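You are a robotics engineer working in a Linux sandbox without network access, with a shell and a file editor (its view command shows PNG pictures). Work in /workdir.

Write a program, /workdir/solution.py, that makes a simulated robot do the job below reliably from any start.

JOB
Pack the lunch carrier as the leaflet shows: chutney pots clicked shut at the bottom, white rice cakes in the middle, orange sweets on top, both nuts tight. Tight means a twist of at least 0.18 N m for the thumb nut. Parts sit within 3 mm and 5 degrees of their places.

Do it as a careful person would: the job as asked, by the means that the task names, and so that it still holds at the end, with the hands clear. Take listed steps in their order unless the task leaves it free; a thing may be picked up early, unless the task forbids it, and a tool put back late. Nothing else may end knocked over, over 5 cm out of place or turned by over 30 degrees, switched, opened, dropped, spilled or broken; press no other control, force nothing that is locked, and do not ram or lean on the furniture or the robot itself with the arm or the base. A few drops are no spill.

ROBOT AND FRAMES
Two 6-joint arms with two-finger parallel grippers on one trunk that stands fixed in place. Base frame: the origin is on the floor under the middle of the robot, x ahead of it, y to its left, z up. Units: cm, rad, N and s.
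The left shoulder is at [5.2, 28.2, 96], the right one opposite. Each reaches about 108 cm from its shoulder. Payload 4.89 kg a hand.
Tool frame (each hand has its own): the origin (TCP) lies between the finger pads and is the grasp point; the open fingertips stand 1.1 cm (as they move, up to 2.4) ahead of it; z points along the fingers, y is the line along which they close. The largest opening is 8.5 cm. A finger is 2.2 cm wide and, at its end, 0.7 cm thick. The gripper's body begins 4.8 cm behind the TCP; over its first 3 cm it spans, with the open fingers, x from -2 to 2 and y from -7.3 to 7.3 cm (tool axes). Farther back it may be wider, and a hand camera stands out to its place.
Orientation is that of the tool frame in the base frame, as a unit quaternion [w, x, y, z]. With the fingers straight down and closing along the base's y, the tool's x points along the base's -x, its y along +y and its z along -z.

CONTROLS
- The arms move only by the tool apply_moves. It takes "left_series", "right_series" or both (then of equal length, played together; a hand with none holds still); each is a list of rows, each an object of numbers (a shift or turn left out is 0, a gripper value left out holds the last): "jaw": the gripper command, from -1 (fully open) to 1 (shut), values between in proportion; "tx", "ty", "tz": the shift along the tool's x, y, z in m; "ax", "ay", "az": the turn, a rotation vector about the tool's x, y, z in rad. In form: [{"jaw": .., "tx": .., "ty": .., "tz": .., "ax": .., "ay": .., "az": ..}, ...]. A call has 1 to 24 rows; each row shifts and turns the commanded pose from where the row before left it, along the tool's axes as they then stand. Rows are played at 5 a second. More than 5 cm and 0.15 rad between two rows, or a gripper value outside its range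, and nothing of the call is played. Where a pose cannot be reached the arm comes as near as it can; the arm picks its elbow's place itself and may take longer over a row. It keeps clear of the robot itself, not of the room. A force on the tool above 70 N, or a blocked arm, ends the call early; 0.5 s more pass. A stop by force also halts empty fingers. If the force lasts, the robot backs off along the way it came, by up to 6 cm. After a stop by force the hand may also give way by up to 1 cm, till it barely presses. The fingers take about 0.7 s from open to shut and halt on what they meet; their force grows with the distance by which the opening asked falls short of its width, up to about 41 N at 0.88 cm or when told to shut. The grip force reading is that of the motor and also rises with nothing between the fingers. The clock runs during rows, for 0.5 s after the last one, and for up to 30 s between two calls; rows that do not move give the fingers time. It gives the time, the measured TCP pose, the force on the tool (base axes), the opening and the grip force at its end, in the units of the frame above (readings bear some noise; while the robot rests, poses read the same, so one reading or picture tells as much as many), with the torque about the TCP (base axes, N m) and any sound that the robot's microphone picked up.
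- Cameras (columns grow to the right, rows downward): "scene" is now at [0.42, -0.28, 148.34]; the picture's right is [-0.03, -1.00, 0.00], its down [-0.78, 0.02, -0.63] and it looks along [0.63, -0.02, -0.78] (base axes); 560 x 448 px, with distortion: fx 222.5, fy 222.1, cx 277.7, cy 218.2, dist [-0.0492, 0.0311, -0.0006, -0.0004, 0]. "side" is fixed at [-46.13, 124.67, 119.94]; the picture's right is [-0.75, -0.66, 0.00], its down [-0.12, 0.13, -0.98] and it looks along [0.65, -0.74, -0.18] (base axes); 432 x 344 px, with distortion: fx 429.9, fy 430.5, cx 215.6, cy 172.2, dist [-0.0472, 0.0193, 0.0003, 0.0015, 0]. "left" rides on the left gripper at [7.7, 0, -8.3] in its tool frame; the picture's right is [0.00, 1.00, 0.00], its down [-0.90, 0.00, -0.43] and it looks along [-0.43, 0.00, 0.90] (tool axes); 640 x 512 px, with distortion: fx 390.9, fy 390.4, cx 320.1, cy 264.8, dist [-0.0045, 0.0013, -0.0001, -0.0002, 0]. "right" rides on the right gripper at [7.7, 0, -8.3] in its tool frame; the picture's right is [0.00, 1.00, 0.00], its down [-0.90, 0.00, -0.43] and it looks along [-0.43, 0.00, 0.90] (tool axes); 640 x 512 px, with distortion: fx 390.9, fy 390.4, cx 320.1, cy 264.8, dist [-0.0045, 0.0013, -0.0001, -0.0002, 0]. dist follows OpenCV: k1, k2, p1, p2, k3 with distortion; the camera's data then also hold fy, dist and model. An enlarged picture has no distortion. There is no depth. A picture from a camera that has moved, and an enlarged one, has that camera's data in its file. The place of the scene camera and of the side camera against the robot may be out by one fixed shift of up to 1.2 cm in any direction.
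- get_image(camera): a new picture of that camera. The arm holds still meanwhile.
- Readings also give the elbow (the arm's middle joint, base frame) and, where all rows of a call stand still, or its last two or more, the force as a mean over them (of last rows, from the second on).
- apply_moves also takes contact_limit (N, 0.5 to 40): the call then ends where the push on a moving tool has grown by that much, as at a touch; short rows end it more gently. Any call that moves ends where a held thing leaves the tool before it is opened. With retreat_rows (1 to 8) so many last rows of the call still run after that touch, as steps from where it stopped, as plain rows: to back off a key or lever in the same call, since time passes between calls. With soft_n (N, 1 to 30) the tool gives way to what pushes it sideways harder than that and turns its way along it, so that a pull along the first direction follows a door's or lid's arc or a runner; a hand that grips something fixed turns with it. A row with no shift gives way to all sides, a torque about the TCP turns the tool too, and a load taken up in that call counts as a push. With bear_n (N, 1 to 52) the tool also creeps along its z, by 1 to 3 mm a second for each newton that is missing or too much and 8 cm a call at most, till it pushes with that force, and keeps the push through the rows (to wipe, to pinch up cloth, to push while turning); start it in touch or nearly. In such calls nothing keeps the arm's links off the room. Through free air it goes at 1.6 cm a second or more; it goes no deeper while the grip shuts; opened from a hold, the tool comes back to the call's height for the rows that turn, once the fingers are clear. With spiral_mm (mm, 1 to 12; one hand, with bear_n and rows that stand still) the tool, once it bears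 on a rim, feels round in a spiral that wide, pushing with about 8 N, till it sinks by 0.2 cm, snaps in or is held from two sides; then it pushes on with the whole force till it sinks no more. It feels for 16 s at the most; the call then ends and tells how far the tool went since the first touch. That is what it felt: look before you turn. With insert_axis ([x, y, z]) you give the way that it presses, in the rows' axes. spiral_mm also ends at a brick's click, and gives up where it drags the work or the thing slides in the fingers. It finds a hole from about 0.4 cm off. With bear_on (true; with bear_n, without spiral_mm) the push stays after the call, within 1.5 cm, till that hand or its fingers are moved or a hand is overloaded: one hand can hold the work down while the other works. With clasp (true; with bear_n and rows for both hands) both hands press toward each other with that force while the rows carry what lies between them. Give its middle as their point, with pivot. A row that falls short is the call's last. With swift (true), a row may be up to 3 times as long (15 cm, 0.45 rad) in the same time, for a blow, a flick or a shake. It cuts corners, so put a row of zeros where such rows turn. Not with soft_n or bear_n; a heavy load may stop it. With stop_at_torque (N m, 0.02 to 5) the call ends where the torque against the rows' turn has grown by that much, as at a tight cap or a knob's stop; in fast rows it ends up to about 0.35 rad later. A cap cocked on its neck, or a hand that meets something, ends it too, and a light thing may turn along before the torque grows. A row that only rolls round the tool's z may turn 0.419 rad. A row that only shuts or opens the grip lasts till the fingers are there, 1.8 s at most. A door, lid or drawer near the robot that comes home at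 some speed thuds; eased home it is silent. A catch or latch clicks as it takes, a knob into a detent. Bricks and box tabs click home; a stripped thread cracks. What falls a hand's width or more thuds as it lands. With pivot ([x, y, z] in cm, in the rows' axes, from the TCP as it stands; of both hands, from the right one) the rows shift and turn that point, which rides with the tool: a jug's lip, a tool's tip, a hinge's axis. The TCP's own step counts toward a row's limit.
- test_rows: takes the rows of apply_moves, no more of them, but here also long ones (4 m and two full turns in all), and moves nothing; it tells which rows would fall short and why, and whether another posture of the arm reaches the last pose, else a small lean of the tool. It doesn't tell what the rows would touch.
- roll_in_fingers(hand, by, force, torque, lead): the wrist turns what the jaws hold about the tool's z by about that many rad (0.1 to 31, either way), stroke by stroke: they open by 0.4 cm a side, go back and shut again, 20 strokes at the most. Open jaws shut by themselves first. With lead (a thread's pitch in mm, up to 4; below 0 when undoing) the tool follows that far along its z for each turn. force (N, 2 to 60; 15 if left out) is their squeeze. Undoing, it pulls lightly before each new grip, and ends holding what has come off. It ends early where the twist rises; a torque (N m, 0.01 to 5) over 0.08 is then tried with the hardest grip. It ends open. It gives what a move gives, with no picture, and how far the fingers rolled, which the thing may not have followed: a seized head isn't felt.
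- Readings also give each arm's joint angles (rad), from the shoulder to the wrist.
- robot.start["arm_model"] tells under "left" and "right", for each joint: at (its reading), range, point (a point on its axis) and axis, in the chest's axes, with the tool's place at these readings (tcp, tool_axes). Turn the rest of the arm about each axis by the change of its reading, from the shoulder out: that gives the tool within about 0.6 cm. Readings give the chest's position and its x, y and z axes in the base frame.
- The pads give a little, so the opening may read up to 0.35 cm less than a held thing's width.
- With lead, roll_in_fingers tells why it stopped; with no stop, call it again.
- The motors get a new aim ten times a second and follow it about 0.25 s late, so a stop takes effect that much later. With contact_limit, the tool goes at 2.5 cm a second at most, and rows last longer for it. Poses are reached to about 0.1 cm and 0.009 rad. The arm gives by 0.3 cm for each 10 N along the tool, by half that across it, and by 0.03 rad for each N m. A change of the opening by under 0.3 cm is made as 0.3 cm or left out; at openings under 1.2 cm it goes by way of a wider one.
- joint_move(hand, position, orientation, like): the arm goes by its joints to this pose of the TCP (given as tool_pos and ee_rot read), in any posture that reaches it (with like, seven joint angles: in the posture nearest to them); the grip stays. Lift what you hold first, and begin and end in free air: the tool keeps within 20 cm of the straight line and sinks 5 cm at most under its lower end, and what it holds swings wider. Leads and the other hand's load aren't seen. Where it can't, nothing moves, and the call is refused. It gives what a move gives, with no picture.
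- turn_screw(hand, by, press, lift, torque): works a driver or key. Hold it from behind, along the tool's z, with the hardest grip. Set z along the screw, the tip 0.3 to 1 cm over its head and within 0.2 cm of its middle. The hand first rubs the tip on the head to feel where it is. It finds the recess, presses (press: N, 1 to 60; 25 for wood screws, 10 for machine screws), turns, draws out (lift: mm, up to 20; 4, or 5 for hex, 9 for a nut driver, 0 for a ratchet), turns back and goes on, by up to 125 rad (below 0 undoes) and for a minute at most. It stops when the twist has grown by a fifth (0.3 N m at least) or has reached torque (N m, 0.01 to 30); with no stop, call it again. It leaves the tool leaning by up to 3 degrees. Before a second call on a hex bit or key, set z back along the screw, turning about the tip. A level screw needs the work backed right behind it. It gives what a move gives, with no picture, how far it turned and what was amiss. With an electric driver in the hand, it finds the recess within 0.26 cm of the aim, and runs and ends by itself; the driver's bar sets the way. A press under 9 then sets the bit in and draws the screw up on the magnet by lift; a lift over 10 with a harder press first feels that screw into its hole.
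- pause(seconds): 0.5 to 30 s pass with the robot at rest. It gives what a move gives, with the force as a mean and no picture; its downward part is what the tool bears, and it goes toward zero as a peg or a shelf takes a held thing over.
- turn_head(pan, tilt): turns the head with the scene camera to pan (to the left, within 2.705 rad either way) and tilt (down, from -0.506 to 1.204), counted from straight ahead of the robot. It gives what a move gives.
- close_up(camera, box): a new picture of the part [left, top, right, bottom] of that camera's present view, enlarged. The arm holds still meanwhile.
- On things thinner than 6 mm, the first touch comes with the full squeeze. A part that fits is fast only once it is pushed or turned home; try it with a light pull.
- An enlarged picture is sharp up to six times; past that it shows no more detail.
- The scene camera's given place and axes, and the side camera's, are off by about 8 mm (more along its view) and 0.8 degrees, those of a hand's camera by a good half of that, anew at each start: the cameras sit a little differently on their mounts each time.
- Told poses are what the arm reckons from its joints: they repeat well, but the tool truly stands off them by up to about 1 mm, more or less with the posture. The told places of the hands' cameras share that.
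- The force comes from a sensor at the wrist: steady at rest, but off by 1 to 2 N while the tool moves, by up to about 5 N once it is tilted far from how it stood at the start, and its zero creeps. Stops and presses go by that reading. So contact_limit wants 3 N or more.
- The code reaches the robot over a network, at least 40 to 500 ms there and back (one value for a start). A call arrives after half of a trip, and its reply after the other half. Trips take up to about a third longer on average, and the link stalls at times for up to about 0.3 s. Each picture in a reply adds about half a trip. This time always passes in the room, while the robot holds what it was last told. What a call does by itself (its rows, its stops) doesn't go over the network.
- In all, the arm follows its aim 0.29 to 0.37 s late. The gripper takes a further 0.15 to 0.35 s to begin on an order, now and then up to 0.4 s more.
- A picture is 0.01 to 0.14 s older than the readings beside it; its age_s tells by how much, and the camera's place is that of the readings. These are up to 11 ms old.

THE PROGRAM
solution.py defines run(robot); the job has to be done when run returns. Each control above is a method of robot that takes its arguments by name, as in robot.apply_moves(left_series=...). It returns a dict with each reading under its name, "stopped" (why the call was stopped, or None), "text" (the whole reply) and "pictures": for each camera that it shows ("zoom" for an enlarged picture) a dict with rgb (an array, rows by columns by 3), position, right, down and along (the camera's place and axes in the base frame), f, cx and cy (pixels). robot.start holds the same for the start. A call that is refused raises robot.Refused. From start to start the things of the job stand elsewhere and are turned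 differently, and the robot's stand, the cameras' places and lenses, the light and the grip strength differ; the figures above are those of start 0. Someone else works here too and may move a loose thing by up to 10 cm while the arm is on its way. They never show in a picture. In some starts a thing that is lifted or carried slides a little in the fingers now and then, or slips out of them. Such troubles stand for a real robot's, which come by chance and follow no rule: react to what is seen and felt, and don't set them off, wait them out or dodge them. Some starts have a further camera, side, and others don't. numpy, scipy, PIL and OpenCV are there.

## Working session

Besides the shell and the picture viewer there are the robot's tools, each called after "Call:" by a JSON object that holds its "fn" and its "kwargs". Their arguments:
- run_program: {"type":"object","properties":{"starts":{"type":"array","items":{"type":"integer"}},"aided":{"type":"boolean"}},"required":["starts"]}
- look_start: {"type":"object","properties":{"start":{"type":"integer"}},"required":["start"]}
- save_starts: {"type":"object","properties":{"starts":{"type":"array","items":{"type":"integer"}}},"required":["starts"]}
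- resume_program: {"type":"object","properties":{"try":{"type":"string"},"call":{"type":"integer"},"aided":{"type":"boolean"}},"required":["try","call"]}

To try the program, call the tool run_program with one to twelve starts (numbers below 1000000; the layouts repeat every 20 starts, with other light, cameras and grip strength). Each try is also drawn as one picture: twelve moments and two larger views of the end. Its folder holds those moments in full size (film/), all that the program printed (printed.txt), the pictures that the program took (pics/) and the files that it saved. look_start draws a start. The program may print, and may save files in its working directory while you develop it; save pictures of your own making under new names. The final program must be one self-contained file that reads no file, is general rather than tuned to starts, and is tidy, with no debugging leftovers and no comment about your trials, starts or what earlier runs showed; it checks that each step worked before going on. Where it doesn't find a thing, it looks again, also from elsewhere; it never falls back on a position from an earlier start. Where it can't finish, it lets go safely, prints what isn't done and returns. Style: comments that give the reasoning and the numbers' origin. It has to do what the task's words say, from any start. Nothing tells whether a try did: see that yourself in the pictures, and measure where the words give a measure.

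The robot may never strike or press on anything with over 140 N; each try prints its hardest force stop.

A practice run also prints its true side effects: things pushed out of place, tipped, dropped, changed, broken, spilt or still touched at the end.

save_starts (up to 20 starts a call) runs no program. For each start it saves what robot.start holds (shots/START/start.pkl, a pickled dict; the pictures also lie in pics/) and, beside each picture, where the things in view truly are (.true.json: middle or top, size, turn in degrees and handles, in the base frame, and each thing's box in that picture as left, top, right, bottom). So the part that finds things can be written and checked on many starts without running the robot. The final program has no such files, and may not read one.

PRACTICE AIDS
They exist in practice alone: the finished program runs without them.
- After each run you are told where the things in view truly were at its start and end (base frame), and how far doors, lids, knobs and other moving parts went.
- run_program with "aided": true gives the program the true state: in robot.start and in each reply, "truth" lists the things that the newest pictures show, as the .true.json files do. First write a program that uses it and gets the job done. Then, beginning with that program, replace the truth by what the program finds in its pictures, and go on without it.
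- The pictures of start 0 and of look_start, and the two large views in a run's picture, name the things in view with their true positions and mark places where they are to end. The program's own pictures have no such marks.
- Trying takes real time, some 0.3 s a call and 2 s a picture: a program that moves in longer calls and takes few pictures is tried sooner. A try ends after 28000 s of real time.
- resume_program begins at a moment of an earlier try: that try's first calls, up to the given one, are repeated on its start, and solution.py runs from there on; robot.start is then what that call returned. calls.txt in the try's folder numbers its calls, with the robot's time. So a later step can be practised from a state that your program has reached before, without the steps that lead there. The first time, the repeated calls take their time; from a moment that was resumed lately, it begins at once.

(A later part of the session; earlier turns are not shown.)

```bash
cd /workdir && ls runs | tail -5 && ls runs/043_start31 && cat src/g_pack.py
```

```text
040_start34
040_start35
041_start26
042_start31
043_start31
calls.txt
ck.pkl
film
film.png
fits.pkl
log.txt
pics
printed.txt
solution.py


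# ---------------------------------------------------------------- handling things

LEANS = np.radians((0, 10, -10, 20, -20, 30, -30, 40, -40, 50, -50))
IN_HAND = {TIN: (0.2, 0.1, 0.3, 0.02, 0.04, 0.02), LID: (0.2, 0.2, 0.3, 0.03, 0.03, 0.03),
           HANDLE: (0.25, 0.08, 0.3, 0.02, 0.04, 0.01)}


class Hands(Bench):

    def reach(self, arm, part, grip, grasp):
        """Brings the open fingers round the part, after a last look from just above it."""
        above = 5.0 if isinstance(grip, Pinch) else max(part.kind.height + 2, 5.5) - grip.tip
        freedom = (0.1, 0.1, 0.1, 0, 0, 0) if isinstance(grip, Pinch) else flat(part.kind)
        arm.jaws(grip.wide)
        self.go(arm, withdrawn(part.T @ grasp, above))
        supposed = part.T
        if not self.see(part, arm.look(0.5), freedom) and not isinstance(grip, Pinch) or apart(part.T, supposed) > 0.6:
            raise Trouble(f"the {part.kind.name} is not where it was")
        arm.settle(withdrawn(part.T @ grasp, above))
        way = (part.T @ grasp - withdrawn(part.T @ grasp, above))[:3, 3]
        goal = pose(way) @ arm.aim
        if arm.move(goal, step=0.5, feel=5) and np.linalg.norm((arm.aim - goal)[:3, 3]) > 0.4:
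            raise Trouble(f"the fingers met something on the way to the {part.kind.name}")

    def pick(self, arm, part, grip, grasp):
        self.reach(arm, part, grip, grasp)
        for asked in grip.asked - 0.05 * np.arange(5):
            # Food is gripped no harder than needed. The jaws make no small steps, so they start afresh.
            arm.jaws(max(asked, 0))
            if arm.read("gripper_force") > 1.0:
                break
            arm.jaws(grip.loose)
        arm.grip = grip
        if not arm.holding:
            raise Trouble(f"the fingers missed the {part.kind.name}")
        arm.held, arm.held_at, arm.taken_from = part, inv(arm.pose) @ part.T, part.T
        self.check_hold(arm, play=0.5)      # the closing fingers push the part to their middle
        arm.move(raised(arm.aim, 2), step=0.7)

    def check_hold(self, arm, play=0.15):
        """Measures how the part sits in the fingers now. So close up, half the pixels are plenty,
        and faint edges in the hand's shadow stand out better. One picture tells little about
        depth, so a slide is believed only where it fits clearly better than a firm hold."""
        part = arm.held
        if not arm.holding:
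            raise Trouble(f"the {part.kind.name} has slipped out")
        if isinstance(arm.grip, Pinch):
            return
        views, others = [arm.look(0.5)], [other for other in self.parts if other is not part]
        firm, slid = (Part(part.kind, part.T, part.kind.held) for _ in range(2))
        agreed, fit = max((locate(firm, views, play * flat(part.kind), others), firm),
                          (locate(slid, views, IN_HAND.get(part.kind, (0.06, 0.04, 0.3, 0, 0, 0)), others) - 0.07, slid), key=first)
        if agreed > SEEN:
            part.T, arm.held_at = fit.T, inv(arm.pose) @ fit.T

    def lower(self, arm, goal, height):
        """Sets the held part down by feel. The arm stops late, so the last stretch is slow. An early
        touch within 0.9 cm may come from a slide in the fingers; the next look decides."""
        part = arm.held
        arm.settle(raised(goal @ inv(arm.held_at), height), arm.held_at[:3, 3])
        if not arm.sink(height - 0.4, feel=4):
            arm.sink(0.55, feel=3, step=0.08)
        if part.T[2, 3] - goal[2, 3] > 0.9:
            raise Trouble(f"the {part.kind.name} does not go down")

    def let_go(self, arm, rise):
        self.parts.remove(arm.held)
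        self.last_seen, arm.held = arm.held.middle, None
        arm.jaws(arm.grip.loose)
        arm.move(withdrawn(arm.aim, rise), step=1.5)

    def set_down(self, arm, goal):
        part = arm.held
        self.go(arm, raised(goal @ inv(arm.held_at), 5.5))
        self.check_hold(arm)
        self.lower(arm, goal, 5.5)
        self.let_go(arm, 6)
        self.parts.append(Part(part.kind, goal))

    def free_spots(self, part):
        """Poses on the near side of the table with the most room all round."""
        grid = plan_grid(self.table.T[:2, 3], self.table.kind.radius, self.table.T[2, 3], 3.0).reshape(-1, 3)
        grid = grid[(grid[:, 0] < self.table.T[0, 3] - 5) & (self.table.distance(grid) < 0.01)]
        spots = np.array([level(p, yaw) for p in grid for yaw in np.arange(0, part.kind.period + 0.01, np.pi / 8)])
        points = part.kind.bulk[::3] @ spots[:, :3, :3].transpose(0, 2, 1) + spots[:, None, :3, 3]
        room = [-2 * self.table.beside(points)]
        room += [other.beside(points) - 5 * (other.kind in (FRAME, LEAFLET)) for other in self.parts if other is not part]
        room = np.min(room, axis=(0, 2))
        return [spots[k] for k in np.argsort(-room)[:4] if room[k] > 2]

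    def set_aside(self, part, limit):
        """Takes a part to a free spot, if that is less awkward than limit; tells whether it did."""
        goals = [T for spot in self.free_spots(part) for T in alike(part.kind, spot)]
        cost, arm, start, grasp, goal = plan_transfer(self.arms, part, goals, self.obstacles, LEANS)
        if cost < limit:
            part.T = start
            self.pick(arm, part, GRIPS[part.kind], grasp)
            self.set_down(arm, goal)
        return cost < limit

    def rescue(self, part):
        cost, arm, grip, grasp, goal = plan_rescue(self.arms, part, self.free_spots(part), self.obstacles)
        if np.isinf(cost):
            raise Trouble(f"no way to take hold of the {part.kind.name}")
        self.pick(arm, part, grip, grasp)
        self.set_down(arm, goal)

    def clear_ground(self):
        """Moves what the growing carrier would fence in, such as the handle that lies between it
        and the leaflet. Spots are scarce until the first tin is on, so what can wait for that does."""
        full = Part(Kind("carrier", [block(ROD_TOP - 1 if self.tier else TIN.height + 0.6, 6.2)]), self.placed[0].T)
        for part in self.loose:
            if apart(part.T, full.T) < 18:
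                later = plan_transfer(self.arms, part, alike(part.kind, raised(full.T, ROD_TOP + 3)), self.obstacles + [full], LEANS)[0]
                if later > 1.5:
                    self.set_aside(part, later - 1)

    def empty_hand(self, arm):
        """Puts back what the hand holds, or else sets it down on what is under it, and backs off."""
        if arm.held and arm.holding:
            try:
                return self.set_down(arm, arm.taken_from)
            except Trouble:
                if arm.held and arm.holding:
                    arm.sink(arm.held.middle[2] - self.table.T[2, 3], feel=4, step=0.3)
        rise = 5 if arm.posture(raised(arm.aim, 5)[None], np.zeros((0, 4)))[0] > 1 else 0
        if arm.held:
            self.let_go(arm, rise)
        else:
            arm.jaws(min(arm.width + 0.6, OPEN))
            arm.move(withdrawn(arm.aim, rise), step=1.5)


# ---------------------------------------------------------------- the job

FEELING_ROUND = [pose(), *all_round(0, y=0.15)[::6], pose()]
# A nut takes six turns down to the handle. The nuts lie outside the tins' rim, so one alone would tip
# the lid, and the other would shake the food in grinding it flat: both are first run just short of home.
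RUN_DOWN = 6 * 2 * np.pi - 0.3
# N m. The first must be reached and is over the 0.18 asked for; the second adds a margin for the noise
# of the reading, as far as the fingers do not slip.
SNUG, FIRM = 0.23, 0.33
HOLD_DOWN = 25      # N, some three times the carrier's weight


class Packer(Hands):

    def __init__(self, robot):
        super().__init__(robot)
        self.attempts = dict.fromkeys(STEPS, 0)
        self.fastened = set()   # steps whose pot lid has clicked or whose nut is run down
        self.to_tighten = [15, 14]

    def seat(self, step):
        """Where the part of this step is to go. What it sits on may itself be a millimetre out; making up
        for half of that leaves it near its place on both counts. A shut lid takes its pot along."""
        kind, base, offset = STEPS[step]
        under = self.placed[base].T
        share = 1 if kind is CAP and step in self.fastened else 0.5
        return (pose(share * (self.seat(base) - under)[:3, 3]) @ under if base else under) @ level(offset)

    def accept(self, step, part):
        """Counts the part as placed if it sits well within the 3 mm allowed: half of that at first, a little
        more with each new attempt. The rods see to it for what is threaded on them. A fastened part sits
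        lower than it was set down."""
        kind, base, _ = STEPS[step]
        off = inv(self.seat(step)) @ part.T
        allowed = np.clip(0.11 + 0.04 * self.attempts[step], 0.15, 0.25) if base else 0.7
        if (part.kind is kind and np.hypot(*off[:2, 3]) < allowed and -0.9 < off[2, 3] < 0.25
                and not (kind.period and abs(wrap(heading(off), kind.period)) > 0.08)):
            self.placed[step] = part
        return step in self.placed

    def confirm(self, step, view):
        """Looks for the part of this step at its place, unless all of its kind are known to be elsewhere."""
        kind = STEPS[step][0]
        part = self.placed.pop(step, Part(kind, self.seat(step)))
        self.parts = [other for other in self.parts if other.kind is not kind or np.linalg.norm(other.middle - part.middle) > 0.7]
        if len(self.all(kind)) < kind.count and self.see(part, view, flat(kind)):
            self.parts.append(part)
            self.accept(step, part)
        return step in self.placed

    def inspect(self):
        """Looks down on the carrier, and notes which parts of the open tier are in their places;
        tells whether the carrier is there."""
        frame, view = self.placed[0], None
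        for arm in sorted(self.arms, key=lambda arm: arm.parked):
            yaw = heading(arm.aim @ FINGERS_DOWN)
            yaw += wrap(heading(frame.T) + np.pi / 2 - yaw, np.pi)      # a rod on either side of the fingers
            view = view or self.view(arm, carry(frame.T, (0, 0, ROD_TOP)), 21, yaw, -0.44)
        if not view:
            raise Trouble("no hand gets over the carrier")
        contents = list(itertools.takewhile(lambda step: not STEPS[step][0].period, range(self.tier + 1, len(STEPS) + 1)))
        # The lid has much the outline of the open tin: what tells is that it hides the contents.
        covered = self.next_step and self.next_step not in contents and not any(
            self.see(self.placed[step], view, flat(STEPS[step][0]) / 6) for step in contents[-2:])
        seen = covered and self.confirm(self.next_step, view)
        if not seen and (seen := self.follow_carrier(view, FLAT / 2)):
            for step in reversed(contents):
                hidden = step in self.placed and STEPS[step][0] is POT and any(
                    apart(cap.T, self.placed[step].T) < 2 for cap in self.all(CAP))
                if STEPS[step][1] in self.placed and not hidden:
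                    self.confirm(step, view)
        # The eyelets have a millimetre of play on the rods, so these are measured by themselves.
        return self.see(frame, view, FLAT / 3) or seen

    def survey(self, yaw):
        """Looks at everything afresh, and closely at what has come to lie somewhere new."""
        before = self.loose
        views = [view for arm in self.arms for view in self.overview(arm, yaw)]
        self.take_stock(views)
        for part in self.loose:
            if not any(old.kind is part.kind and apart(old.T, part.T) < 0.5 for old in before):
                self.examine(part)
        seen = self.inspect()
        for kind in GRIPS:
            if len(self.all(kind)) < kind.count:
                self.parts.append(Search(kind, views, self.parts, self.table).find(self.last_seen, 10)[1])
                self.examine(self.parts[-1])
        if not seen and not any(apart(part.T, self.placed[0].T) < ROD_X for part in self.loose):
            raise Trouble("the carrier is not in sight")

    def fetch(self, kind, seat):
        """Picks up a loose part of this kind in a grasp that suits the seat: one that lies in or on
        something if there is one, else the handiest. Where that is hard, the part is set down on
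        a free spot first, and taken anew."""
        for last_chance in (False, True):
            parts = [part for part in self.loose if part.kind is kind]
            if not parts:
                raise Trouble(f"no {kind.name} in sight")
            parts = [part for part in parts if part.T[2, 3] > self.stand(kind, part.T)[2, 3] + 0.25] or parts
            plans = [(*plan_transfer(self.arms, part, alike(kind, seat), self.obstacles, LEANS[:5]), part) for part in parts]
            cost, arm, start, grasp, goal, part = min(plans, key=first)
            if cost < 4 or last_chance or apart(part.T, seat) < 1 or not self.set_aside(part, cost - 1):
                break
        if np.isinf(cost):
            self.rescue(part)
            raise Trouble(f"the {kind.name} had to be freed first")
        part.T = start
        self.pick(arm, part, GRIPS[kind], grasp)
        return arm, goal

    def put(self, step):
        """Takes the part over its place, aims by a picture that shows both, and sets it down."""
        kind, base, _ = STEPS[step]
        if kind is NUT:
            self.fastened.discard(step)
        arm, goal = self.fetch(kind, self.seat(step))
        turn = inv(self.seat(step)) @ goal
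        if base == 0:   # high enough to show the rods' tips, then just over them
            rods = self.placed[0].T[2, 3] + ROD_TOP - goal[2, 3]
            high, low = rods + (3.5 if kind is NUT else 2.5), rods + 0.7 - (3.4 if kind is TIN else 0)
        else:
            high, low = self.placed[self.tier].T[2, 3] + TIN.height + 2 - goal[2, 3], (1.6 if kind is CAP else 1.0)
        aside = pose((-3 if kind is LID else 0, 0, 0))      # right over the carrier, the lid would hide it
        self.go(arm, raised(goal @ inv(arm.held_at), high) @ aside)
        self.check_hold(arm)
        view = arm.look()
        if not self.follow_carrier(view, (0.12, 0.12, 0, 0, 0, 0.003)):
            raise Trouble("the carrier is not where it was")
        if base != self.tier:
            self.see(self.placed[base], view, (0.05, 0.05, 0, 0, 0, 0))
        arm.settle(raised(self.seat(step) @ turn @ inv(arm.held_at), high), arm.held_at[:3, 3])
        if arm.sink(high - low, feel=4):
            raise Trouble(f"the {kind.name} met something over its place")
        self.check_hold(arm)
        for shift in FEELING_ROUND if kind is NUT else FEELING_ROUND[:1]:
            self.lower(arm, self.seat(step) @ turn @ shift, low)
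            if arm.held.T[2, 3] - goal[2, 3] < 0.22:    # a nut that stands on the rod's tip is 0.4 too high
                break
        self.let_go(arm, 7)
        self.attempts[step] += 1
        self.inspect()
        if step not in self.placed and not any(apart(part.T, goal) < 1 for part in self.loose):
            raise Trouble(f"the {kind.name} is not in its place")

    def press_shut(self, cap):
        """Presses on the middle of the lid with the shut fingers, no harder than it takes."""
        arm = self.busy
        arm.jaws(0)
        on_top = hand_pose(carry(cap.T, (0, 0, CAP.height + fingertip(0))), heading(arm.aim @ FINGERS_DOWN))
        self.go(arm, raised(on_top, 3))
        arm.settle(raised(on_top, 0.5))
        for force in (25, 40):
            arm.sink(2.7, feel=force, step=0.12)
            arm.move(raised(on_top, 0.5), step=0.5)
            if "snap" in arm.heard:
                return
        raise Trouble("the pot lid did not click")

    def hold_down(self, arm, tool):
        """Presses the carrier onto the table. Left alone it rocks at each new grip on a nut, which makes
        the food creep out of its places, and it turns along with a nut that comes tight."""
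        arm.jaws(0)
        self.go(arm, raised(tool, 3))
        arm.settle(raised(tool, 0.5))
        wanted, along = np.add(arm.read("ft_force"), (0, 0, HOLD_DOWN)), tool[:3, 2]
        if not arm.sink(1.1, feel=3, step=0.08):
            raise Trouble("the handle is not where it was")
        for _ in range(3):      # the arm gives by 0.015 cm per N across the tool, and by twice that along it
            missing = wanted - arm.read("ft_force")
            arm.move(pose(-0.015 * (missing + along * (along @ missing))) @ arm.aim, step=0.2)
        if wanted[2] - arm.read("ft_force")[2] > HOLD_DOWN / 2:
            raise Trouble("the fingers have slid off the handle")
        arm.pressing = True

    def turn_nut(self, nut, *turns):
        """Screws the nut down. Each of the turns ends after an angle or at a torque; tells whether the
        first one's torque was reached."""
        plans = []
        for arm in self.arms:
            cost, _, start, grasp, _ = plan_transfer([arm], nut, alike(NUT, nut.T), self.obstacles, [0])
            if np.isfinite(cost):
                extra, hold = plan_hold(self.other(arm), self.placed[self.tier], arm, start @ grasp, self.obstacles)
                plans.append((cost + extra, arm, start, grasp, hold))
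        if np.isinf(min(map(first, plans), default=np.inf)):
            raise Trouble("the hands do not both get at the carrier")
        _, arm, nut.T, grasp, hold = min(plans, key=first)
        helper, reached = self.other(arm), []
        self.hold_down(helper, hold)
        try:
            self.reach(arm, nut, GRIPS[NUT], grasp)
            for angle, torque in turns:
                stopped = None
                while angle > 0.2 and not stopped:
                    stopped = arm.take_reply(self.robot.roll_in_fingers(hand=arm.side, by=min(angle, 30), torque=torque, lead=10 * PITCH))
                    rolled = arm.reply["fingers rolled"]
                    angle, nut.T, arm.aim = angle - max(rolled, 1), raised(nut.T, -PITCH * rolled / (2 * np.pi)), arm.pose
                reached.append("torque asked" in str(stopped))
            arm.move(raised(arm.aim, 5), step=1.5)
            self.park(arm)
        finally:
            helper.pressing = False
            helper.move(raised(hold, 0.5), step=0.2)
        return reached[0]

    def advance(self):
        """Does the next thing that the job needs."""
        fallen = [part for part in self.loose if tilt(part.T) > 0.02]
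        unfastened = [step for step, part in self.placed.items() if part.kind in (CAP, NUT) and step not in self.fastened]
        if fallen:
            self.rescue(max(fallen, key=lambda part: part.middle[2]))
            if not self.examine(self.parts[-1]):
                raise Trouble("what was set down has rolled away")
        elif unfastened:
            part = self.placed[unfastened[0]]
            if part.kind is CAP:
                self.press_shut(part)
            else:
                self.turn_nut(part, (RUN_DOWN, SNUG))
            self.fastened.add(unfastened[0])
            if not self.inspect():
                raise Trouble("the carrier is not where it was")
        elif self.next_step:
            if any(self.accept(self.next_step, part) for part in self.loose):   # it has fallen into place
                return
            for arm in self.arms:
                arm.heard = ""
            if STEPS[self.next_step][0] is TIN:
                self.clear_ground()
            self.put(self.next_step)
        else:
            if not self.turn_nut(self.placed[self.to_tighten[0]], (18, SNUG), (1.5, FIRM)):
                raise Trouble("the thumb nut does not come tight")
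            del self.to_tighten[0]

    def undone(self):
        return ([f"placing a {kind.name} (step {step})" for step, (kind, _, _) in STEPS.items() if step not in self.placed]
                + [f"fastening a {kind.name} (step {step})" for step, (kind, _, _) in STEPS.items()
                   if kind in (CAP, NUT) and step not in self.fastened]
                + [f"tightening a thumb nut (step {step})" for step in self.to_tighten])

    def pack(self):
        """After any trouble the hand is emptied and the table looked over, each time from other sides."""
        disturbed, fewest, tries = False, len(self.undone()), 0
        while self.undone() and tries < 10:
            try:
                if disturbed and self.busy:
                    self.empty_hand(self.busy)
                if disturbed or not self.placed:
                    (self.survey if self.placed else self.prepare)(0.8 * wrap(tries, 3))
                disturbed = False
                self.advance()
            except (Trouble, self.robot.Refused) as trouble:
                print(f"Trouble: {trouble}.")
                disturbed = True
            left = len(self.undone())
            fewest, tries = min(fewest, left), 0 if left < fewest else tries + 1

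    def stand_back(self):
        for arm in (self.busy, self.other(self.busy)) if self.busy else ():
            try:
                if arm.held:
                    self.empty_hand(arm)
                self.park(arm)
            except (Trouble, self.robot.Refused) as trouble:
                print(f"The {arm.side} hand could not be drawn back: {trouble}.")


def run(robot):
    packer = Packer(robot)
    packer.pack()
    packer.stand_back()
    print(f"Not done: {', '.join(packer.undone())}." if packer.undone() else "The carrier is packed.")
```

```bash
cd /workdir && grep -n -E "^ *(55[0-9]|56[0-9]|570)\b" runs/043_start31/calls.txt | cut -c1-260; echo; head -c 6000 runs/043_start31/log.txt
```

```text
550:550 971.2 s apply_moves
551:551 975.1 s apply_moves
552:552 978.8 s apply_moves
553:553 980.3 s apply_moves
554:554 981.4 s apply_moves
555:555 982.4 s apply_moves
556:556 985.3 s apply_moves
557:557 986.8 s apply_moves
558:558 988.1 s apply_moves
559:559 989.4 s apply_moves
560:560 990.8 s apply_moves
561:561 994.8 s apply_moves
562:562 994.8 s get_image
563:563 996.1 s apply_moves
564:564 997.1 s apply_moves
565:565 998.2 s apply_moves
566:566 1001.1 s apply_moves
567:567 1064.7 s roll_in_fingers
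568:568 1066.1 s apply_moves
569:569 1068.6 s apply_moves
570:570 1069.9 s apply_moves

 549    0.0 TURN_NUT thumb nut
 549    0.0   plan thumb nut [81.21 -5.04] cost inf 0.0s
 549    0.0   plan thumb nut [81.21 -5.04] cost 0.83 right lean -0 yaw -49 -> -49 [81.21 -5.04 88.61] 0.0s
 549    0.0   plan hold left cost 0.08 z [ 0.54 -0.61 -0.57] x [-0.38  0.43 -0.82]
 550  971.2      apply l  [43.91, 44.16, 110.19] F [0.9, 0.9, -0.5] Mz 0.0 w 0.0 g 19.2  
 556  985.3      apply l {'contact_limit': 3} [74.53, 2.66, 94.94] F [0.4, 0.8, -0.1] Mz -0.06 w 0.0 g 23.7  the force on the tool changed by as much as was as
 560  990.8      apply r  [44.16, -43.37, 110.17] F [0.5, -0.3, -0.2] Mz -0.02 w 4.04 g 0.0  
 562  994.8   fit reach thumb nut q 0.86 moved [0.01 0.   0.  ] [ 0.  0. -0.] err [-0.08  0.06  0.06] tilt 0
 566 1001.1      apply r {'contact_limit': 5} [81.25, -5.03, 91.95] F [1.1, -0.5, 0.6] Mz 0.0 w 4.04 g 0.1  
 567 1064.7      roll_ r {'by': 30, 'torque': 0.23, 'lead': 1.0} [78.75, -3.3, 93.65] F [-0.9, 1.2, 0.6] Mz -0.07 w 0.32 g 27.8 4.555 the grip shut on nothing other [-1.5, 0.8, 3.4]
 567 1064.7 TEXT ['fingers rolled: 4.555', 'strokes: 3', 'stopped: the grip shut on nothing']
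 568 1066.1      apply r  [78.8, -3.34, 98.8] F [0.6, -0.2, 0.4] Mz -0.01 w 0.0 g 26.9  the held thing left the tool; the commanded pose i
 569 1068.6 !! TROUBLE in turn_nut stopped in row 5 (right hand): the held thing left the tool; the commanded pose is now the measured one
 569 1068.6 !! PRINT Trouble: stopped in row 5 (right hand): the held thing left the tool; the commanded pose is now the measured one.
 569 1068.6 EMPTY_HAND
 570 1069.9      apply r  [78.81, -3.34, 98.77] F [0.6, -0.1, 0.4] Mz -0.02 w 0.6 g 0.2  
 571 1071.6 SURVEY
 574 1080.5      apply l  [87.24, 3.79, 105.77] F [0.5, 0.8, -0.5] Mz -0.04 w 8.52 g 0.0  
 584 1097.7      apply r  [87.42, -6.35, 104.64] F [0.3, -1.9, 0.1] Mz 0.05 w 8.52 g 0.0  
 591 1105.0 TAKE_STOCK
 591 1105.0   found 18 frame[77.4 -2.1 74. ] leaflet[84.4 13.5 74. ] tray[ 84.9 -26.5  74. ] thumb nut[63.7 28.1 74. ]
 593 1117.9   fit follow_carrier handle q 0.86 moved [-0.05  0.07  0.  ] [0. 0. 0.] err [-0.01  0.01  0.06] tilt 0 yaw -0.2
 593 1117.9   fit confirm thumb nut q 0.78 moved [-0.06  0.12  0.  ] [ 0.  0. -0.] err [-0.09  0.02  0.09] tilt 0
 593 1117.9   fit inspect frame q 0.61 moved [0.06 0.02 0.  ] [ 0.   0.  -0.2] err [-0.07 -0.09  0.01] tilt 0 yaw -1.0
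 593 1117.9   placed 0 1 2 3 4 5 6 7 8 9 10 11 12 13 14
 593 1117.9 TURN_NUT thumb nut
 593 1117.9   plan thumb nut [83.41 -6.18] cost inf 0.0s
 593 1117.9   plan thumb nut [83.41 -6.18] cost 0.99 right lean -0 yaw -36 -> -36 [83.41 -6.18 88.54] 0.0s
 593 1117.9   plan hold left cost 0.08 z [ 0.67 -0.47 -0.57] x [-0.47  0.33 -0.82]
 594 1120.2      apply l  [43.8, 44.34, 109.81] F [0.8, 1.0, -0.1] Mz 0.0 w 0.0 g 26.3  
 600 1135.7      apply l {'contact_limit': 3} [75.21, -0.39, 94.89] F [0.5, 0.5, 0.0] Mz -0.1 w 0.0 g 26.3  the force on the tool changed by as much as was as
 604 1141.3      apply r  [44.44, -43.54, 109.94] F [0.5, -0.3, 0.6] Mz 0.01 w 4.0 g 0.0  
 606 1145.2   fit reach thumb nut q 0.79 moved [0.03 0.01 0.  ] [ 0.  0. -0.] err [-0.05  0.01  0.09] tilt 0
 610 1151.6      apply r {'contact_limit': 5} [83.41, -6.12, 91.78] F [0.5, -0.3, 1.0] Mz -0.02 w 4.0 g 0.0  
 611 1220.5      roll_ r {'by': 30, 'torque': 0.23, 'lead': 1.0} [83.06, -6.37, 92.71] F [0.7, -1.2, 0.8] Mz 0.1 w 0.32 g 28.1 4.328 the grip shut on nothing other [0.1, 1.0, -1.0]
 611 1220.5 TEXT ['fingers rolled: 4.328', 'strokes: 4', 'stopped: the grip shut on nothing']
 616 1235.3      apply l  [78.32, 1.51, 100.15] F [0.4, 0.5, -0.2] Mz -0.02 w 8.52 g 0.0  
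 617 1235.3   fit follow_carrier handle q 0.00 moved [0. 0. 0.] [0. 0. 0.] err [ 31.39  38.11 -17.24] tilt 10 yaw 54.8
 617 1235.3   fit inspect frame q 0.00 moved [-0.  0.  0.] [0. 0. 0.] err [ 30.53  43.01 -14.19] tilt 33 yaw 83.0
 617 1235.3   placed 0 1 2 3 4 5 6 7 8 9 10 11 12 13 14
 617 1235.3 !! PRINT Trouble: the carrier is not where it was.
 617 1235.3 EMPTY_HAND
 618 1236.5      apply l  [78.34, 1.49, 100.13] F [0.4, 0.5, -0.4] Mz -0.03 w 8.52 g 0.1  
 619 1238.2 SURVEY
 631 1262.7      apply r  [87.38, -6.36, 104.68] F [0.3, -0.7, 0.7] Mz 0.02 w 8.48 g 0.1 thud 
 638 1270.0 TAKE_STOCK
 638 1270.0   found 18 frame[77.4 -2.  74. ] leaflet[84.4 13.5 74. ] tray[ 84.9 -26.6  74. ] thumb nut[63.7 28.1 74. ]
 640 1283.4   fit follow_carrier handle q 0.01 moved [-0.01  0.    0.  ] [ 0.  0. -0.] err [-1.91 10.22 -0.74] tilt 11 yaw 17.7
 640 1283.4   fit inspect frame q 0.00 moved [-0.  0.  0.] [0. 0. 0.] err [-9.37  9.91 -0.79] tilt 6 yaw 79.0
 640 1283.4   placed 0 1 2 3 4 5 6 7 8 9 10 11 12 13 14
 640 1283.4 !! TROUBLE in survey the carrier is not in sight
 640 1283.4 !! PRINT Trouble: the carrier is not in sight.
 640 1283.4 EMPTY_HAND
 641 1284.5      apply r  [75.71, 0.85, 99.23] F [-0.3, -0.2, 0.7] Mz 0.03 w 8.48 g 0.1  
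 642 1286.2 SURVEY
 660 1317.7 TAKE_STOCK
 660 1317.7   found 18 frame[77.4 -2.  74. ] leaflet[84.4 13.4 74. ] tray[ 84.7 -26.8  74. ] thumb nut[63.7 28.  74. ]
 662 1330.3   fit follow_carrier handle q 0.01 moved [-0.01  0.    0.  ] [0. 0. 0.] err [-1.92 10.22 -0.74] tilt 11 yaw 17.8
 662 1330.3   fit inspect frame q 0.00 moved [-0.  0.  0.] [0. 0. 0.] err [-9.37  9.91 -0.79] tilt 6 yaw 79.0
 662 1330.3   placed 0 1 2 3 4 5 6 7 8 9 10 11 12 13 14
 662 1330.3 !! TROUBLE in survey the carrier is not in sight
 662 1330.3 !! PRINT Trouble: the carrier is not in sight.
 662 1330.3 EMPTY_HAND
 663 1331.5      apply r  [75.78, 0.82, 99.16] F [-0.2, -0.6, 1.1] Mz 0.06 w 8.48 g 0.1  
 664 1333.2 SURVEY
 682 1364.9 TAKE_STOCK
 682 1364.9   found 18 frame[ 87.3 -11.4  74. ] leaflet[84.4 13.5 74. ] tray[ 84.7 -26.9  74. ] thumb nut[63.7 28.1 74. ]
 684 1376.4   fit follow_carrier handle q 0.11 moved [ 0.4  -0.01  0.  ] [ 0.   0.  -0.6] err [ 7.79  0.43 -0.74] tilt 11 yaw -61.6
 684 1376.4   fit inspect frame q 0.43 moved [0.04 0.03 0.  ] [ 0.   0.  -0.3] err [ 0.47  0.4  -0.79] tilt 6 yaw -0.1
 684 1376.4   placed 0 1 2 3 4 5 6 7 8 9 10 11 12 1
```

```bash
cd /workdir && cat src/d_arm.py src/e_plan.py
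```

```text
# ---------------------------------------------------------------- one arm

OPEN = 8.5
# Link lengths, from the arm model: TCP to wrist, wrist link, the wrist's sideways offset
# from the plane of the arm, upper arm and forearm.
TO_WRIST, WRIST_LINK, WRIST_OFFSET, UPPER_ARM, FOREARM = 24.2, 10.0, 13.4, 42.5, 39.2


class Arm:
    """Turns goals in the base frame into rows. Rows count from the commanded pose, not from
    the measured one, so that is kept track of here, as aim."""

    def __init__(self, robot, side):
        self.robot, self.side, self.reply = robot, side, robot.start
        self.base = np.add(robot.start["arm_model"][side]["point"][0], robot.start["chest position"])
        self.aim = self.pose
        self.camera = Camera()
        self.held, self.held_at = None, None    # the part in the fingers and its pose in the tool frame
        self.grip, self.taken_from = None, None     # how and where it was picked up
        self.parked, self.pressing = False, False
        self.heard = ""

    def read(self, name):
        return self.reply[f"{self.side}_{name}"]

    @property
    def pose(self):
        w, x, y, z = self.read("ee_rot")
        return pose(self.read("tool_pos"), Rotation.from_quat([x, y, z, w]).as_rotvec())

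    @property
    def width(self):
        return self.read("grip_width")

    @property
    def holding(self):
        """Empty fingers read up to 0.2 N, unless they are shut on each other."""
        return self.read("gripper_force") > 0.5 and abs(self.width - self.grip.width) < self.grip.spread

    def bearing(self, T):
        """The direction, seen from above, in which the arm points for these tool poses."""
        x, y, _ = np.moveaxis(T[..., :3, 3] - TO_WRIST * T[..., :3, 2] - self.base, -1, 0)
        return np.arctan2(y, x) + np.sign(self.base[1]) * np.arcsin(np.minimum(WRIST_OFFSET / np.hypot(x, y), 1))

    def posture(self, T, tool_spheres):
        """For many tool poses: the reach that is left (negative if none), the last joint's angle,
        and the spheres of the hand, the wrist and the forearm's outer half."""
        bearing = self.bearing(T)
        ahead = np.column_stack([np.cos(bearing), np.sin(bearing), 0 * bearing])
        left = np.cross((0, 0, 1), ahead)
        link = np.cross(T[:, :3, 2], left)
        link /= np.linalg.norm(link, axis=1, keepdims=True)
        wrist = T[:, :3, 3] - TO_WRIST * T[:, :3, 2]
        knee = wrist - WRIST_LINK * link
        end = knee + np.sign(self.base[1]) * WRIST_OFFSET * left
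        out, up = ((end - self.base) * ahead).sum(1), end[:, 2] - self.base[2]
        stretch = np.hypot(out, up)
        slope = np.arctan2(up, out) - np.arccos(np.clip(
            (stretch ** 2 + FOREARM ** 2 - UPPER_ARM ** 2) / (2 * stretch * FOREARM), -1, 1))
        forearm = np.cos(slope)[:, None] * ahead + np.outer(np.sin(slope), (0, 0, 1))
        roll = np.arctan2((link * T[:, :3, 1]).sum(1), -(link * T[:, :3, 0]).sum(1))
        links = [np.linspace(a, b, 4, axis=1) for a, b in
                 ((wrist + 2 * link, knee), (knee + 0.15 * (knee - end), end), (end, end - 20 * forearm))]
        middles = np.concatenate([tool_spheres[:, :3] @ T[:, :3, :3].transpose(0, 2, 1) + T[:, None, :3, 3], *links], 1)
        # The last joint stops at 3.05 rad.
        spare = np.where((stretch > 30) & (np.abs(roll) < 2.9), UPPER_ARM + FOREARM - stretch, -1)
        return spare, roll, middles, np.r_[tool_spheres[:, 3], np.full(12, 4.6)]

    def bulk(self, tool, tool_spheres):
        """The room that it takes up at this tool pose, as an obstacle for the other arm."""
        _, _, middles, radii = self.posture(tool[None], tool_spheres)
        return Part(Kind("arm", [block(z + r, r, at=(x, y), bottom=z - r) for (x, y, z), r in zip(middles[0], radii)]), pose())

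    def line(self, A, B, step=4.0):
        """Poses from A to B, no further apart than a row may be. The hand turns the way round
        that keeps the last joint off its end stop."""
        ends = []
        for T in (A, B):
            yaw = self.bearing(T) + wrap(heading(T @ FINGERS_DOWN) - self.bearing(T))
            ends.append(np.r_[T[:3, 3], yaw, turn_of(level((0, 0, 0), -yaw) @ T @ FINGERS_DOWN)])
        change = ends[1] - ends[0]
        # The arm stops 0.3 s late and gives 33 N per cm; at 1.2 cm a row downwards, meeting
        # something unforeseen adds at most 60 N to the 70 N at which it stops.
        count = int(max(np.linalg.norm(change[:3]) / step, -change[2] / 1.2, np.linalg.norm(change[3:]) / 0.135)) + 1
        return [level(q[:3], q[3]) @ pose(turn=q[4:]) @ FINGERS_DOWN for q in np.linspace(*ends, count + 1)[1:]]

    def take_reply(self, reply):
        self.reply = reply
        self.heard += str(reply.get("heard", ""))
        if self.held:
            self.held.T = self.pose @ self.held_at
        return reply["stopped"] or ("out of reach" if "out of reach" in reply["text"] else None)

    def play(self, rows, **options):
        return self.take_reply(self.robot.apply_moves(**{f"{self.side}_series": rows}, **options))

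    def move(self, *goals, step=4.0, feel=None):
        """Straight lines through the goals. With feel it ends at a push of that many newtons,
        and tells whether it did; any other stop is trouble."""
        path = [self.aim]
        for goal in goals:
            path += self.line(path[-1], goal, step)
        path.append(path[-1])   # a still row lets the arm catch up before a picture or reading
        rows = [dict(zip(("tx", "ty", "tz", "ax", "ay", "az"), map(float, np.r_[T[:3, 3] / 100, turn_of(T)])))
                for T in (inv(A) @ B for A, B in zip(path, path[1:]))]
        for chunk in (rows[k:k + 24] for k in range(0, len(rows), 24)):
            stopped = self.play(chunk, **({"contact_limit": feel} if feel and len(chunk) > 1 else {}))
            if not stopped:
                continue
            reached = np.argmin([np.abs(T - self.pose).sum() for T in path])
            if "as much as was asked" in stopped:
                # The aim stays on the line, as far along as the tool got.
                way = unit(path[-1][:3, 3] - path[0][:3, 3])
                self.aim = pose(way * ((self.pose - path[reached])[:3, 3] @ way)) @ path[reached]
                return True
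            self.aim = self.pose
            if "left the tool" not in stopped or not self.held:
                raise Trouble(stopped)
            if not self.holding:
                raise Trouble(f"the {self.held.kind.name} has slipped out")
            # Food is held so lightly that it is sometimes told lost while the fingers still have it.
            return self.move(*path[reached + 1:-1], step=step, feel=feel)
        self.aim = path[-1]
        return False

    def settle(self, goal, point=(0, 0, 0)):
        """Brings a point of the tool frame to where goal has it, making up for the millimetre
        by which the arm stops short of its aim."""
        self.move(goal, step=1.0)
        for _ in range(2):
            short = carry(goal, point) - carry(self.pose, point)
            if np.linalg.norm(short[:2]) > 0.035:
                self.move(pose(np.clip(0.8 * short, -0.3, 0.3)) @ self.aim)

    def sink(self, depth, feel, step=0.5):
        return self.move(raised(self.aim, -depth), step=step, feel=feel)

    def jaws(self, width):
        """The fingers halt where a light thing gives way before them; then the order is repeated."""
        for _ in range(4):
            if not self.play([{"jaw": float(1 - 2 * width / OPEN)}]):
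                return
            self.aim = self.pose

    def look(self, scale=1.0):
        fingers = hand_spheres(self.width)
        fingers[:, :3] = carry(self.pose, fingers[:, :3])
        return View(self.robot.get_image(camera=self.side)["pictures"][self.side], self.camera, fingers, scale)


# ---------------------------------------------------------------- grasps and clear paths

class Grip:
    """Openings of the jaws: wide on the way down, asked to hold, the part's width (give or take spread),
    and loose to let go inside the carrier. tip is the fingertips' height above the part's underside."""

    def __init__(self, wide, asked, width, loose, tip, y=0.0, yaws=(0.0, np.pi), spread=0.25):
        self.wide, self.asked, self.width, self.spread, self.loose = wide, asked, width, spread, loose
        self.tip, self.y, self.yaws = tip, y, yaws

    def tool(self, yaw, lean):
        """The tool's pose in the part's frame. A leaning finger (2.2 wide) dips one corner, so
        it is raised by that much and grips nearer to that corner."""
        aside = np.clip(2 * lean, -0.6, 0.6)
        height = self.tip + (1.1 - abs(aside)) * np.sin(abs(lean))
        return hand_pose((0, self.y, height), yaw, lean) @ pose((-aside, 0, -fingertip(self.width)))


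class Pinch(Grip):
    """A grip for a fallen part: across the y of any of the places, which are poses in the
    part's frame, with the hand coming from any side."""

    def __init__(self, wide, asked, width, places, **options):
        super().__init__(wide, asked, width, wide, 0, **options)
        self.places = np.array(places)

    def tools(self):
        turns = [pose(turn=(0, lean, 0)) @ pose((aside, 0, 0.4 - fingertip(self.width)))
                 for lean in ROUND for aside in (-0.6, 0, 0.6)]
        return (self.places[:, None] @ np.array(turns)).reshape(-1, 4, 4)


def all_round(*heights, y=0.0):
    return [level((0, 0, z), yaw) @ pose((0, y, 0)) for z in heights for yaw in ROUND]


def either_way(*points, yaw=0.0):
    return [level(point, yaw + turn) for point in points for turn in (0, np.pi)]


ROUND = np.radians(np.arange(0, 360, 10))
GRIPS = {
    TIN: Grip(2.5, 0.0, 0.43, 1.6, 2.1, y=6.05),        # by the wall, half way between the eyelets
    LID: Grip(3.5, 0.0, 1.55, 3.0, 1.25, yaws=ROUND),   # by the knob
    HANDLE: Grip(3.0, 0.0, 1.3, 2.6, 3.3),              # by the bar
    POT: Grip(5.4, 3.7, 4.0, 4.7, 1.0, yaws=[0]),
    CAP: Grip(5.8, 4.3, 4.6, 5.3, 0.3, yaws=[0]),
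    NUT: Grip(4.0, 2.0, 2.6, 3.4, 0.9, yaws=[0]),
    # Food dents from 7 N on: these openings press it with about 2 N.
    CAKE: Grip(6.0, 4.3, 4.35, 5.4, 0.55, yaws=[0]),
    SWEET: Grip(5.2, 4.03, 4.15, 4.8, 0.7, yaws=[0]),
}
PINCHES = {
    TIN: [Pinch(2.2, 0.0, 0.43, [T @ turn for T in all_round(2.7, y=6.05) for turn in either_way((0, 0, 0))]),
          Pinch(3.4, 0.0, 2.0, either_way(*[(x, 0, 3.6) for x in RODS]))],                  # by an eyelet
    LID: [Pinch(3.0, 0.0, 1.55, all_round(1.7, 2.0)), Pinch(3.4, 0.0, 2.0, either_way(*[(x, 0, 0.6) for x in RODS]))],
    # End to end, the fingers stop at 7.4 on the handle's posts, or at 8.2 on the ends of its bar.
    HANDLE: [Pinch(OPEN, 0.0, 7.8, either_way(*[(0, y, 3.0) for y in (-0.4, 0, 0.4)], yaw=np.pi / 2), spread=0.6),
             Pinch(2.6, 0.0, 1.3, [pose((0, 0, 4.45), (roll, 0, 0)) for roll in ROUND])],
    POT: [Pinch(4.8, 3.7, 4.0, all_round(0.9, 1.8))],
    CAP: [Pinch(5.4, 4.3, 4.6, all_round(0.45, 0.75))],
    # A nut that has rolled against something is taken end to end, off its axis.
    NUT: [Pinch(3.6, 2.0, 2.6, all_round(1.0, 1.4)),
          Pinch(2.7, 1.3, 1.9, [T @ pose(turn=(roll, 0, 0)) for T in all_round(0.95, y=0.6)[::6] for roll in ROUND[9::18]])],
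    CAKE: [Pinch(5.5, 4.3, 4.35, all_round(1.0, 1.4))],
    SWEET: [Pinch(5.0, 4.03, 4.15, all_round(1.2))],
}


def alike(kind, T):
    """The poses in which a part of this kind looks the same as at T."""
    return [T @ level((0, 0, 0), yaw) for yaw in (np.arange(0, 6, kind.period) if kind.period else ROUND)]


def withdrawn(tools, distance):
    """Tool poses moved as nearly upwards as can be without moving along the line of closing."""
    moved, closing = np.array(tools), tools[..., :3, 1]
    moved[..., :3, 3] += distance * unit((0, 0, 1) - closing * closing[..., 2:])
    return moved


def gaps(middles, radii, obstacles, within=3.0):
    """For each obstacle and each set of spheres, the room between them, counted up to within."""
    room = np.full((len(obstacles), *middles.shape[:2]), within)
    for gap, obstacle in zip(room, obstacles):
        off = np.abs(middles - obstacle.T[:3, 3]) - radii[:, None] - within
        near = (np.maximum(off[..., 0], off[..., 1]) < obstacle.kind.radius) & (off[..., 2] < obstacle.kind.height)
        gap[near] = obstacle.distance(middles[near]) - np.broadcast_to(radii, near.shape)[near]
    return np.minimum(room.min(2), within)


def awkwardness(arm, poses, width, obstacles, margin=0.1):
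    """A cost for each tool pose that grows as things come close; infinite if it cannot be taken."""
    spare, roll, middles, radii = arm.posture(poses, hand_spheres(width))
    cost, within = np.full(len(poses), np.inf), spare > 1
    room = gaps(middles[within], radii, obstacles)
    cost[within] = np.where(room > margin, 0.5 / np.maximum(room, margin) - 0.5 / 3, np.inf).sum(0)
    return cost + 0.03 * roll ** 2 + 0.2 * np.maximum(5 - spare, 0)


def plan_transfer(arms, part, goals, obstacles, leans):
    """The least awkward way to take the part to one of the goals: (cost, arm, the part's pose,
    the tool's pose in the part's frame, goal). Nothing on the table overhangs, so a hand that
    has room at a grasp also has room straight above it."""
    grip, starts = GRIPS[part.kind], alike(part.kind, part.T)
    others = [other for other in obstacles if other is not part]
    best = (np.inf, None, None, None, None)
    for lean, arm in itertools.product(sorted(leans, key=abs), arms):
        price = 4 * abs(lean)
        if price > best[0] or not goals:
            break
        grasps = np.array([grip.tool(yaw, lean) for yaw in grip.yaws])
        costs = []
        for places, width, rise in ((starts, grip.wide, 6), (goals, grip.loose, 17 if part.kind is TIN else 8)):
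            poses = (np.array(places)[:, None] @ grasps).reshape(-1, 4, 4)
            cost = awkwardness(arm, poses, width, others)
            cost[arm.posture(raised(poses, rise), np.zeros((0, 4)))[0] < 1] = np.inf
            costs.append(cost.reshape(len(places), len(grasps)))
        total = price + costs[0].min(0) + costs[1].min(0)
        k = total.argmin()
        if total[k] < best[0]:
            best = (total[k], arm, starts[costs[0][:, k].argmin()], grasps[k], goals[costs[1][:, k].argmin()])
    return best


def plan_rescue(arms, part, spots, obstacles):
    """The way to lift a fallen part and set it on one of the spots as nearly upright as the hand
    can: (cost, arm, grip, the tool's pose in the part's frame, goal). The hand leans by up to
    65 degrees each way, so a part that is upside down is let go on its edge, to fall upright."""
    starts, steepest = [], np.radians(65)
    others = [other for other in obstacles if other is not part]
    for arm, grip in itertools.product(arms, PINCHES[part.kind]):
        grasps = grip.tools()
        tools = part.T @ grasps
        usable = (-tools[:, 2, 2] > np.cos(steepest)) & (np.abs(tools[:, 2, 1]) < 0.6)
        grasps, tools = grasps[usable], tools[usable]
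        cost = sum(awkwardness(arm, withdrawn(tools, up), grip.wide, obstacles, 0.03) for up in (0, 1.5, 3, 5)) / 8
        cost[np.isinf(awkwardness(arm, tools, grip.width, others, 0.03))] = np.inf
        slant = np.arccos(np.clip(-grasps[:, 2, 2], -1, 1))     # of the hand, were the part upright
        cost += 2 * (1 + tools[:, 2, 2]) + slant ** 2 + 20 * np.maximum(slant - steepest, 0)
        starts += [(cost[k], arm, grip, grasps[k], slant[k]) for k in np.argsort(cost)[:12] if np.isfinite(cost[k])]
    best = (np.inf, None, None, None, None)
    for (cost, arm, grip, grasp, slant), lean in itertools.product(starts, np.radians((65, 55, 40, 20, 0))):
        left_over = max(slant - lean, 0)
        cost += 20 * (left_over - max(slant - steepest, 0))
        if cost < best[0] and spots:
            tipped = pose(turn=left_over * unit(np.cross(grasp[:3, 2], (0, 0, -1))))
            tipped = raised(tipped, -lowest_point(part.kind, tipped[2, :3]))
            goals = np.array([level(spot[:3, 3], yaw) @ tipped for spot in spots for yaw in ROUND[::2]])
            total = cost + awkwardness(arm, goals @ grasp, grip.wide, others) / 2
            total += awkwardness(arm, raised(goals @ grasp, 6), grip.wide, others) / 2
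            bulk = part.kind.bulk @ goals[:, :3, :3].transpose(0, 2, 1) + goals[:, None, :3, 3] + (0, 0, 0.8)
            total[gaps(bulk, np.zeros(bulk.shape[1]), others).min(0) < 0.5] = np.inf
            if total.min() < best[0]:
                best = (total.min(), arm, grip, grasp, goals[total.argmin()])
    return best


def plan_hold(helper, handle, arm, tool, obstacles):
    """The pose at which the helper's shut fingertips rest on the handle's bar, leaning away from the
    other arm's hand, which turns all the way round at tool: (cost, pose)."""
    hand = hand_spheres(GRIPS[NUT].wide)
    swept = Kind("turning hand", [block(r - z, np.hypot(x, y) + r, bottom=-r - z) for x, y, z, r in hand])
    others = [other for other in obstacles if other is not handle] + [Part(swept, level(tool[:3, 3])), arm.bulk(tool, hand[:0])]
    towards_nut = min(alike(HANDLE, handle.T), key=lambda T: apart(T @ pose((ROD_X, 0, 0)), tool))
    # The lower corner of the tips lies across the bar, near its middle.
    poses = np.array([towards_nut @ hand_pose((-1.5, 0, 5.1), yaw, lean) @ pose((-1.1, 0, -fingertip(0)), (0, 0, roll))
                      for yaw in np.radians((-30, -15, 0, 15, 30)) for lean in np.radians((35, 45, 55)) for roll in (0, np.pi)])
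    cost = awkwardness(helper, poses, 0, others, margin=1.0) + awkwardness(helper, raised(poses, 3), 0, obstacles)
    return cost.min(), poses[cost.argmin()]


def plan_path(arm, goal, width, obstacles, hub):
    """Waypoints for the shortest way up, across and down that keeps clear; where there is none,
    the hand goes by way of the hub, a place in free air where it can turn."""
    spheres = hand_spheres(width)
    if arm.held:
        spheres = np.vstack([spheres, np.insert(carry(arm.held_at, arm.held.kind.bulk), 3, 0.55, axis=1)])
    obstacles = [other for other in obstacles if other is not arm.held]

    def clear(poses, margin):
        spare, _, middles, radii = arm.posture(np.array(poses), spheres)
        return (spare > min(margin, 0.4)) & (gaps(middles, radii, obstacles, abs(margin)).min(0) >= margin)

    # Where a stop has left the hand nearer to something than planned, it may leave as near.
    for margin, by_hub in itertools.product((1.5, 0.25, -0.5), (False, True)):
        ends = [[raised(T, up) for up in (0, 2, 4, 6, 9, 12, 16, 20, 25)] for T in (arm.aim, goal)]
        ends = [list(itertools.compress(poses, clear(poses, margin))) for poses in ends]
        for up, over in sorted(itertools.product(*ends), key=lambda pair: pair[0][2, 3] + pair[1][2, 3]):
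            way = [up, *(pose(hub - T[:3, 3]) @ T for T in (up, over) if by_hub), over]
            if clear([T for A, B in zip(way, way[1:]) for T in arm.line(A, B, 1.5)], margin).all():
                return way + [goal]
    raise Trouble(f"no clear way for the {arm.side} arm")
```

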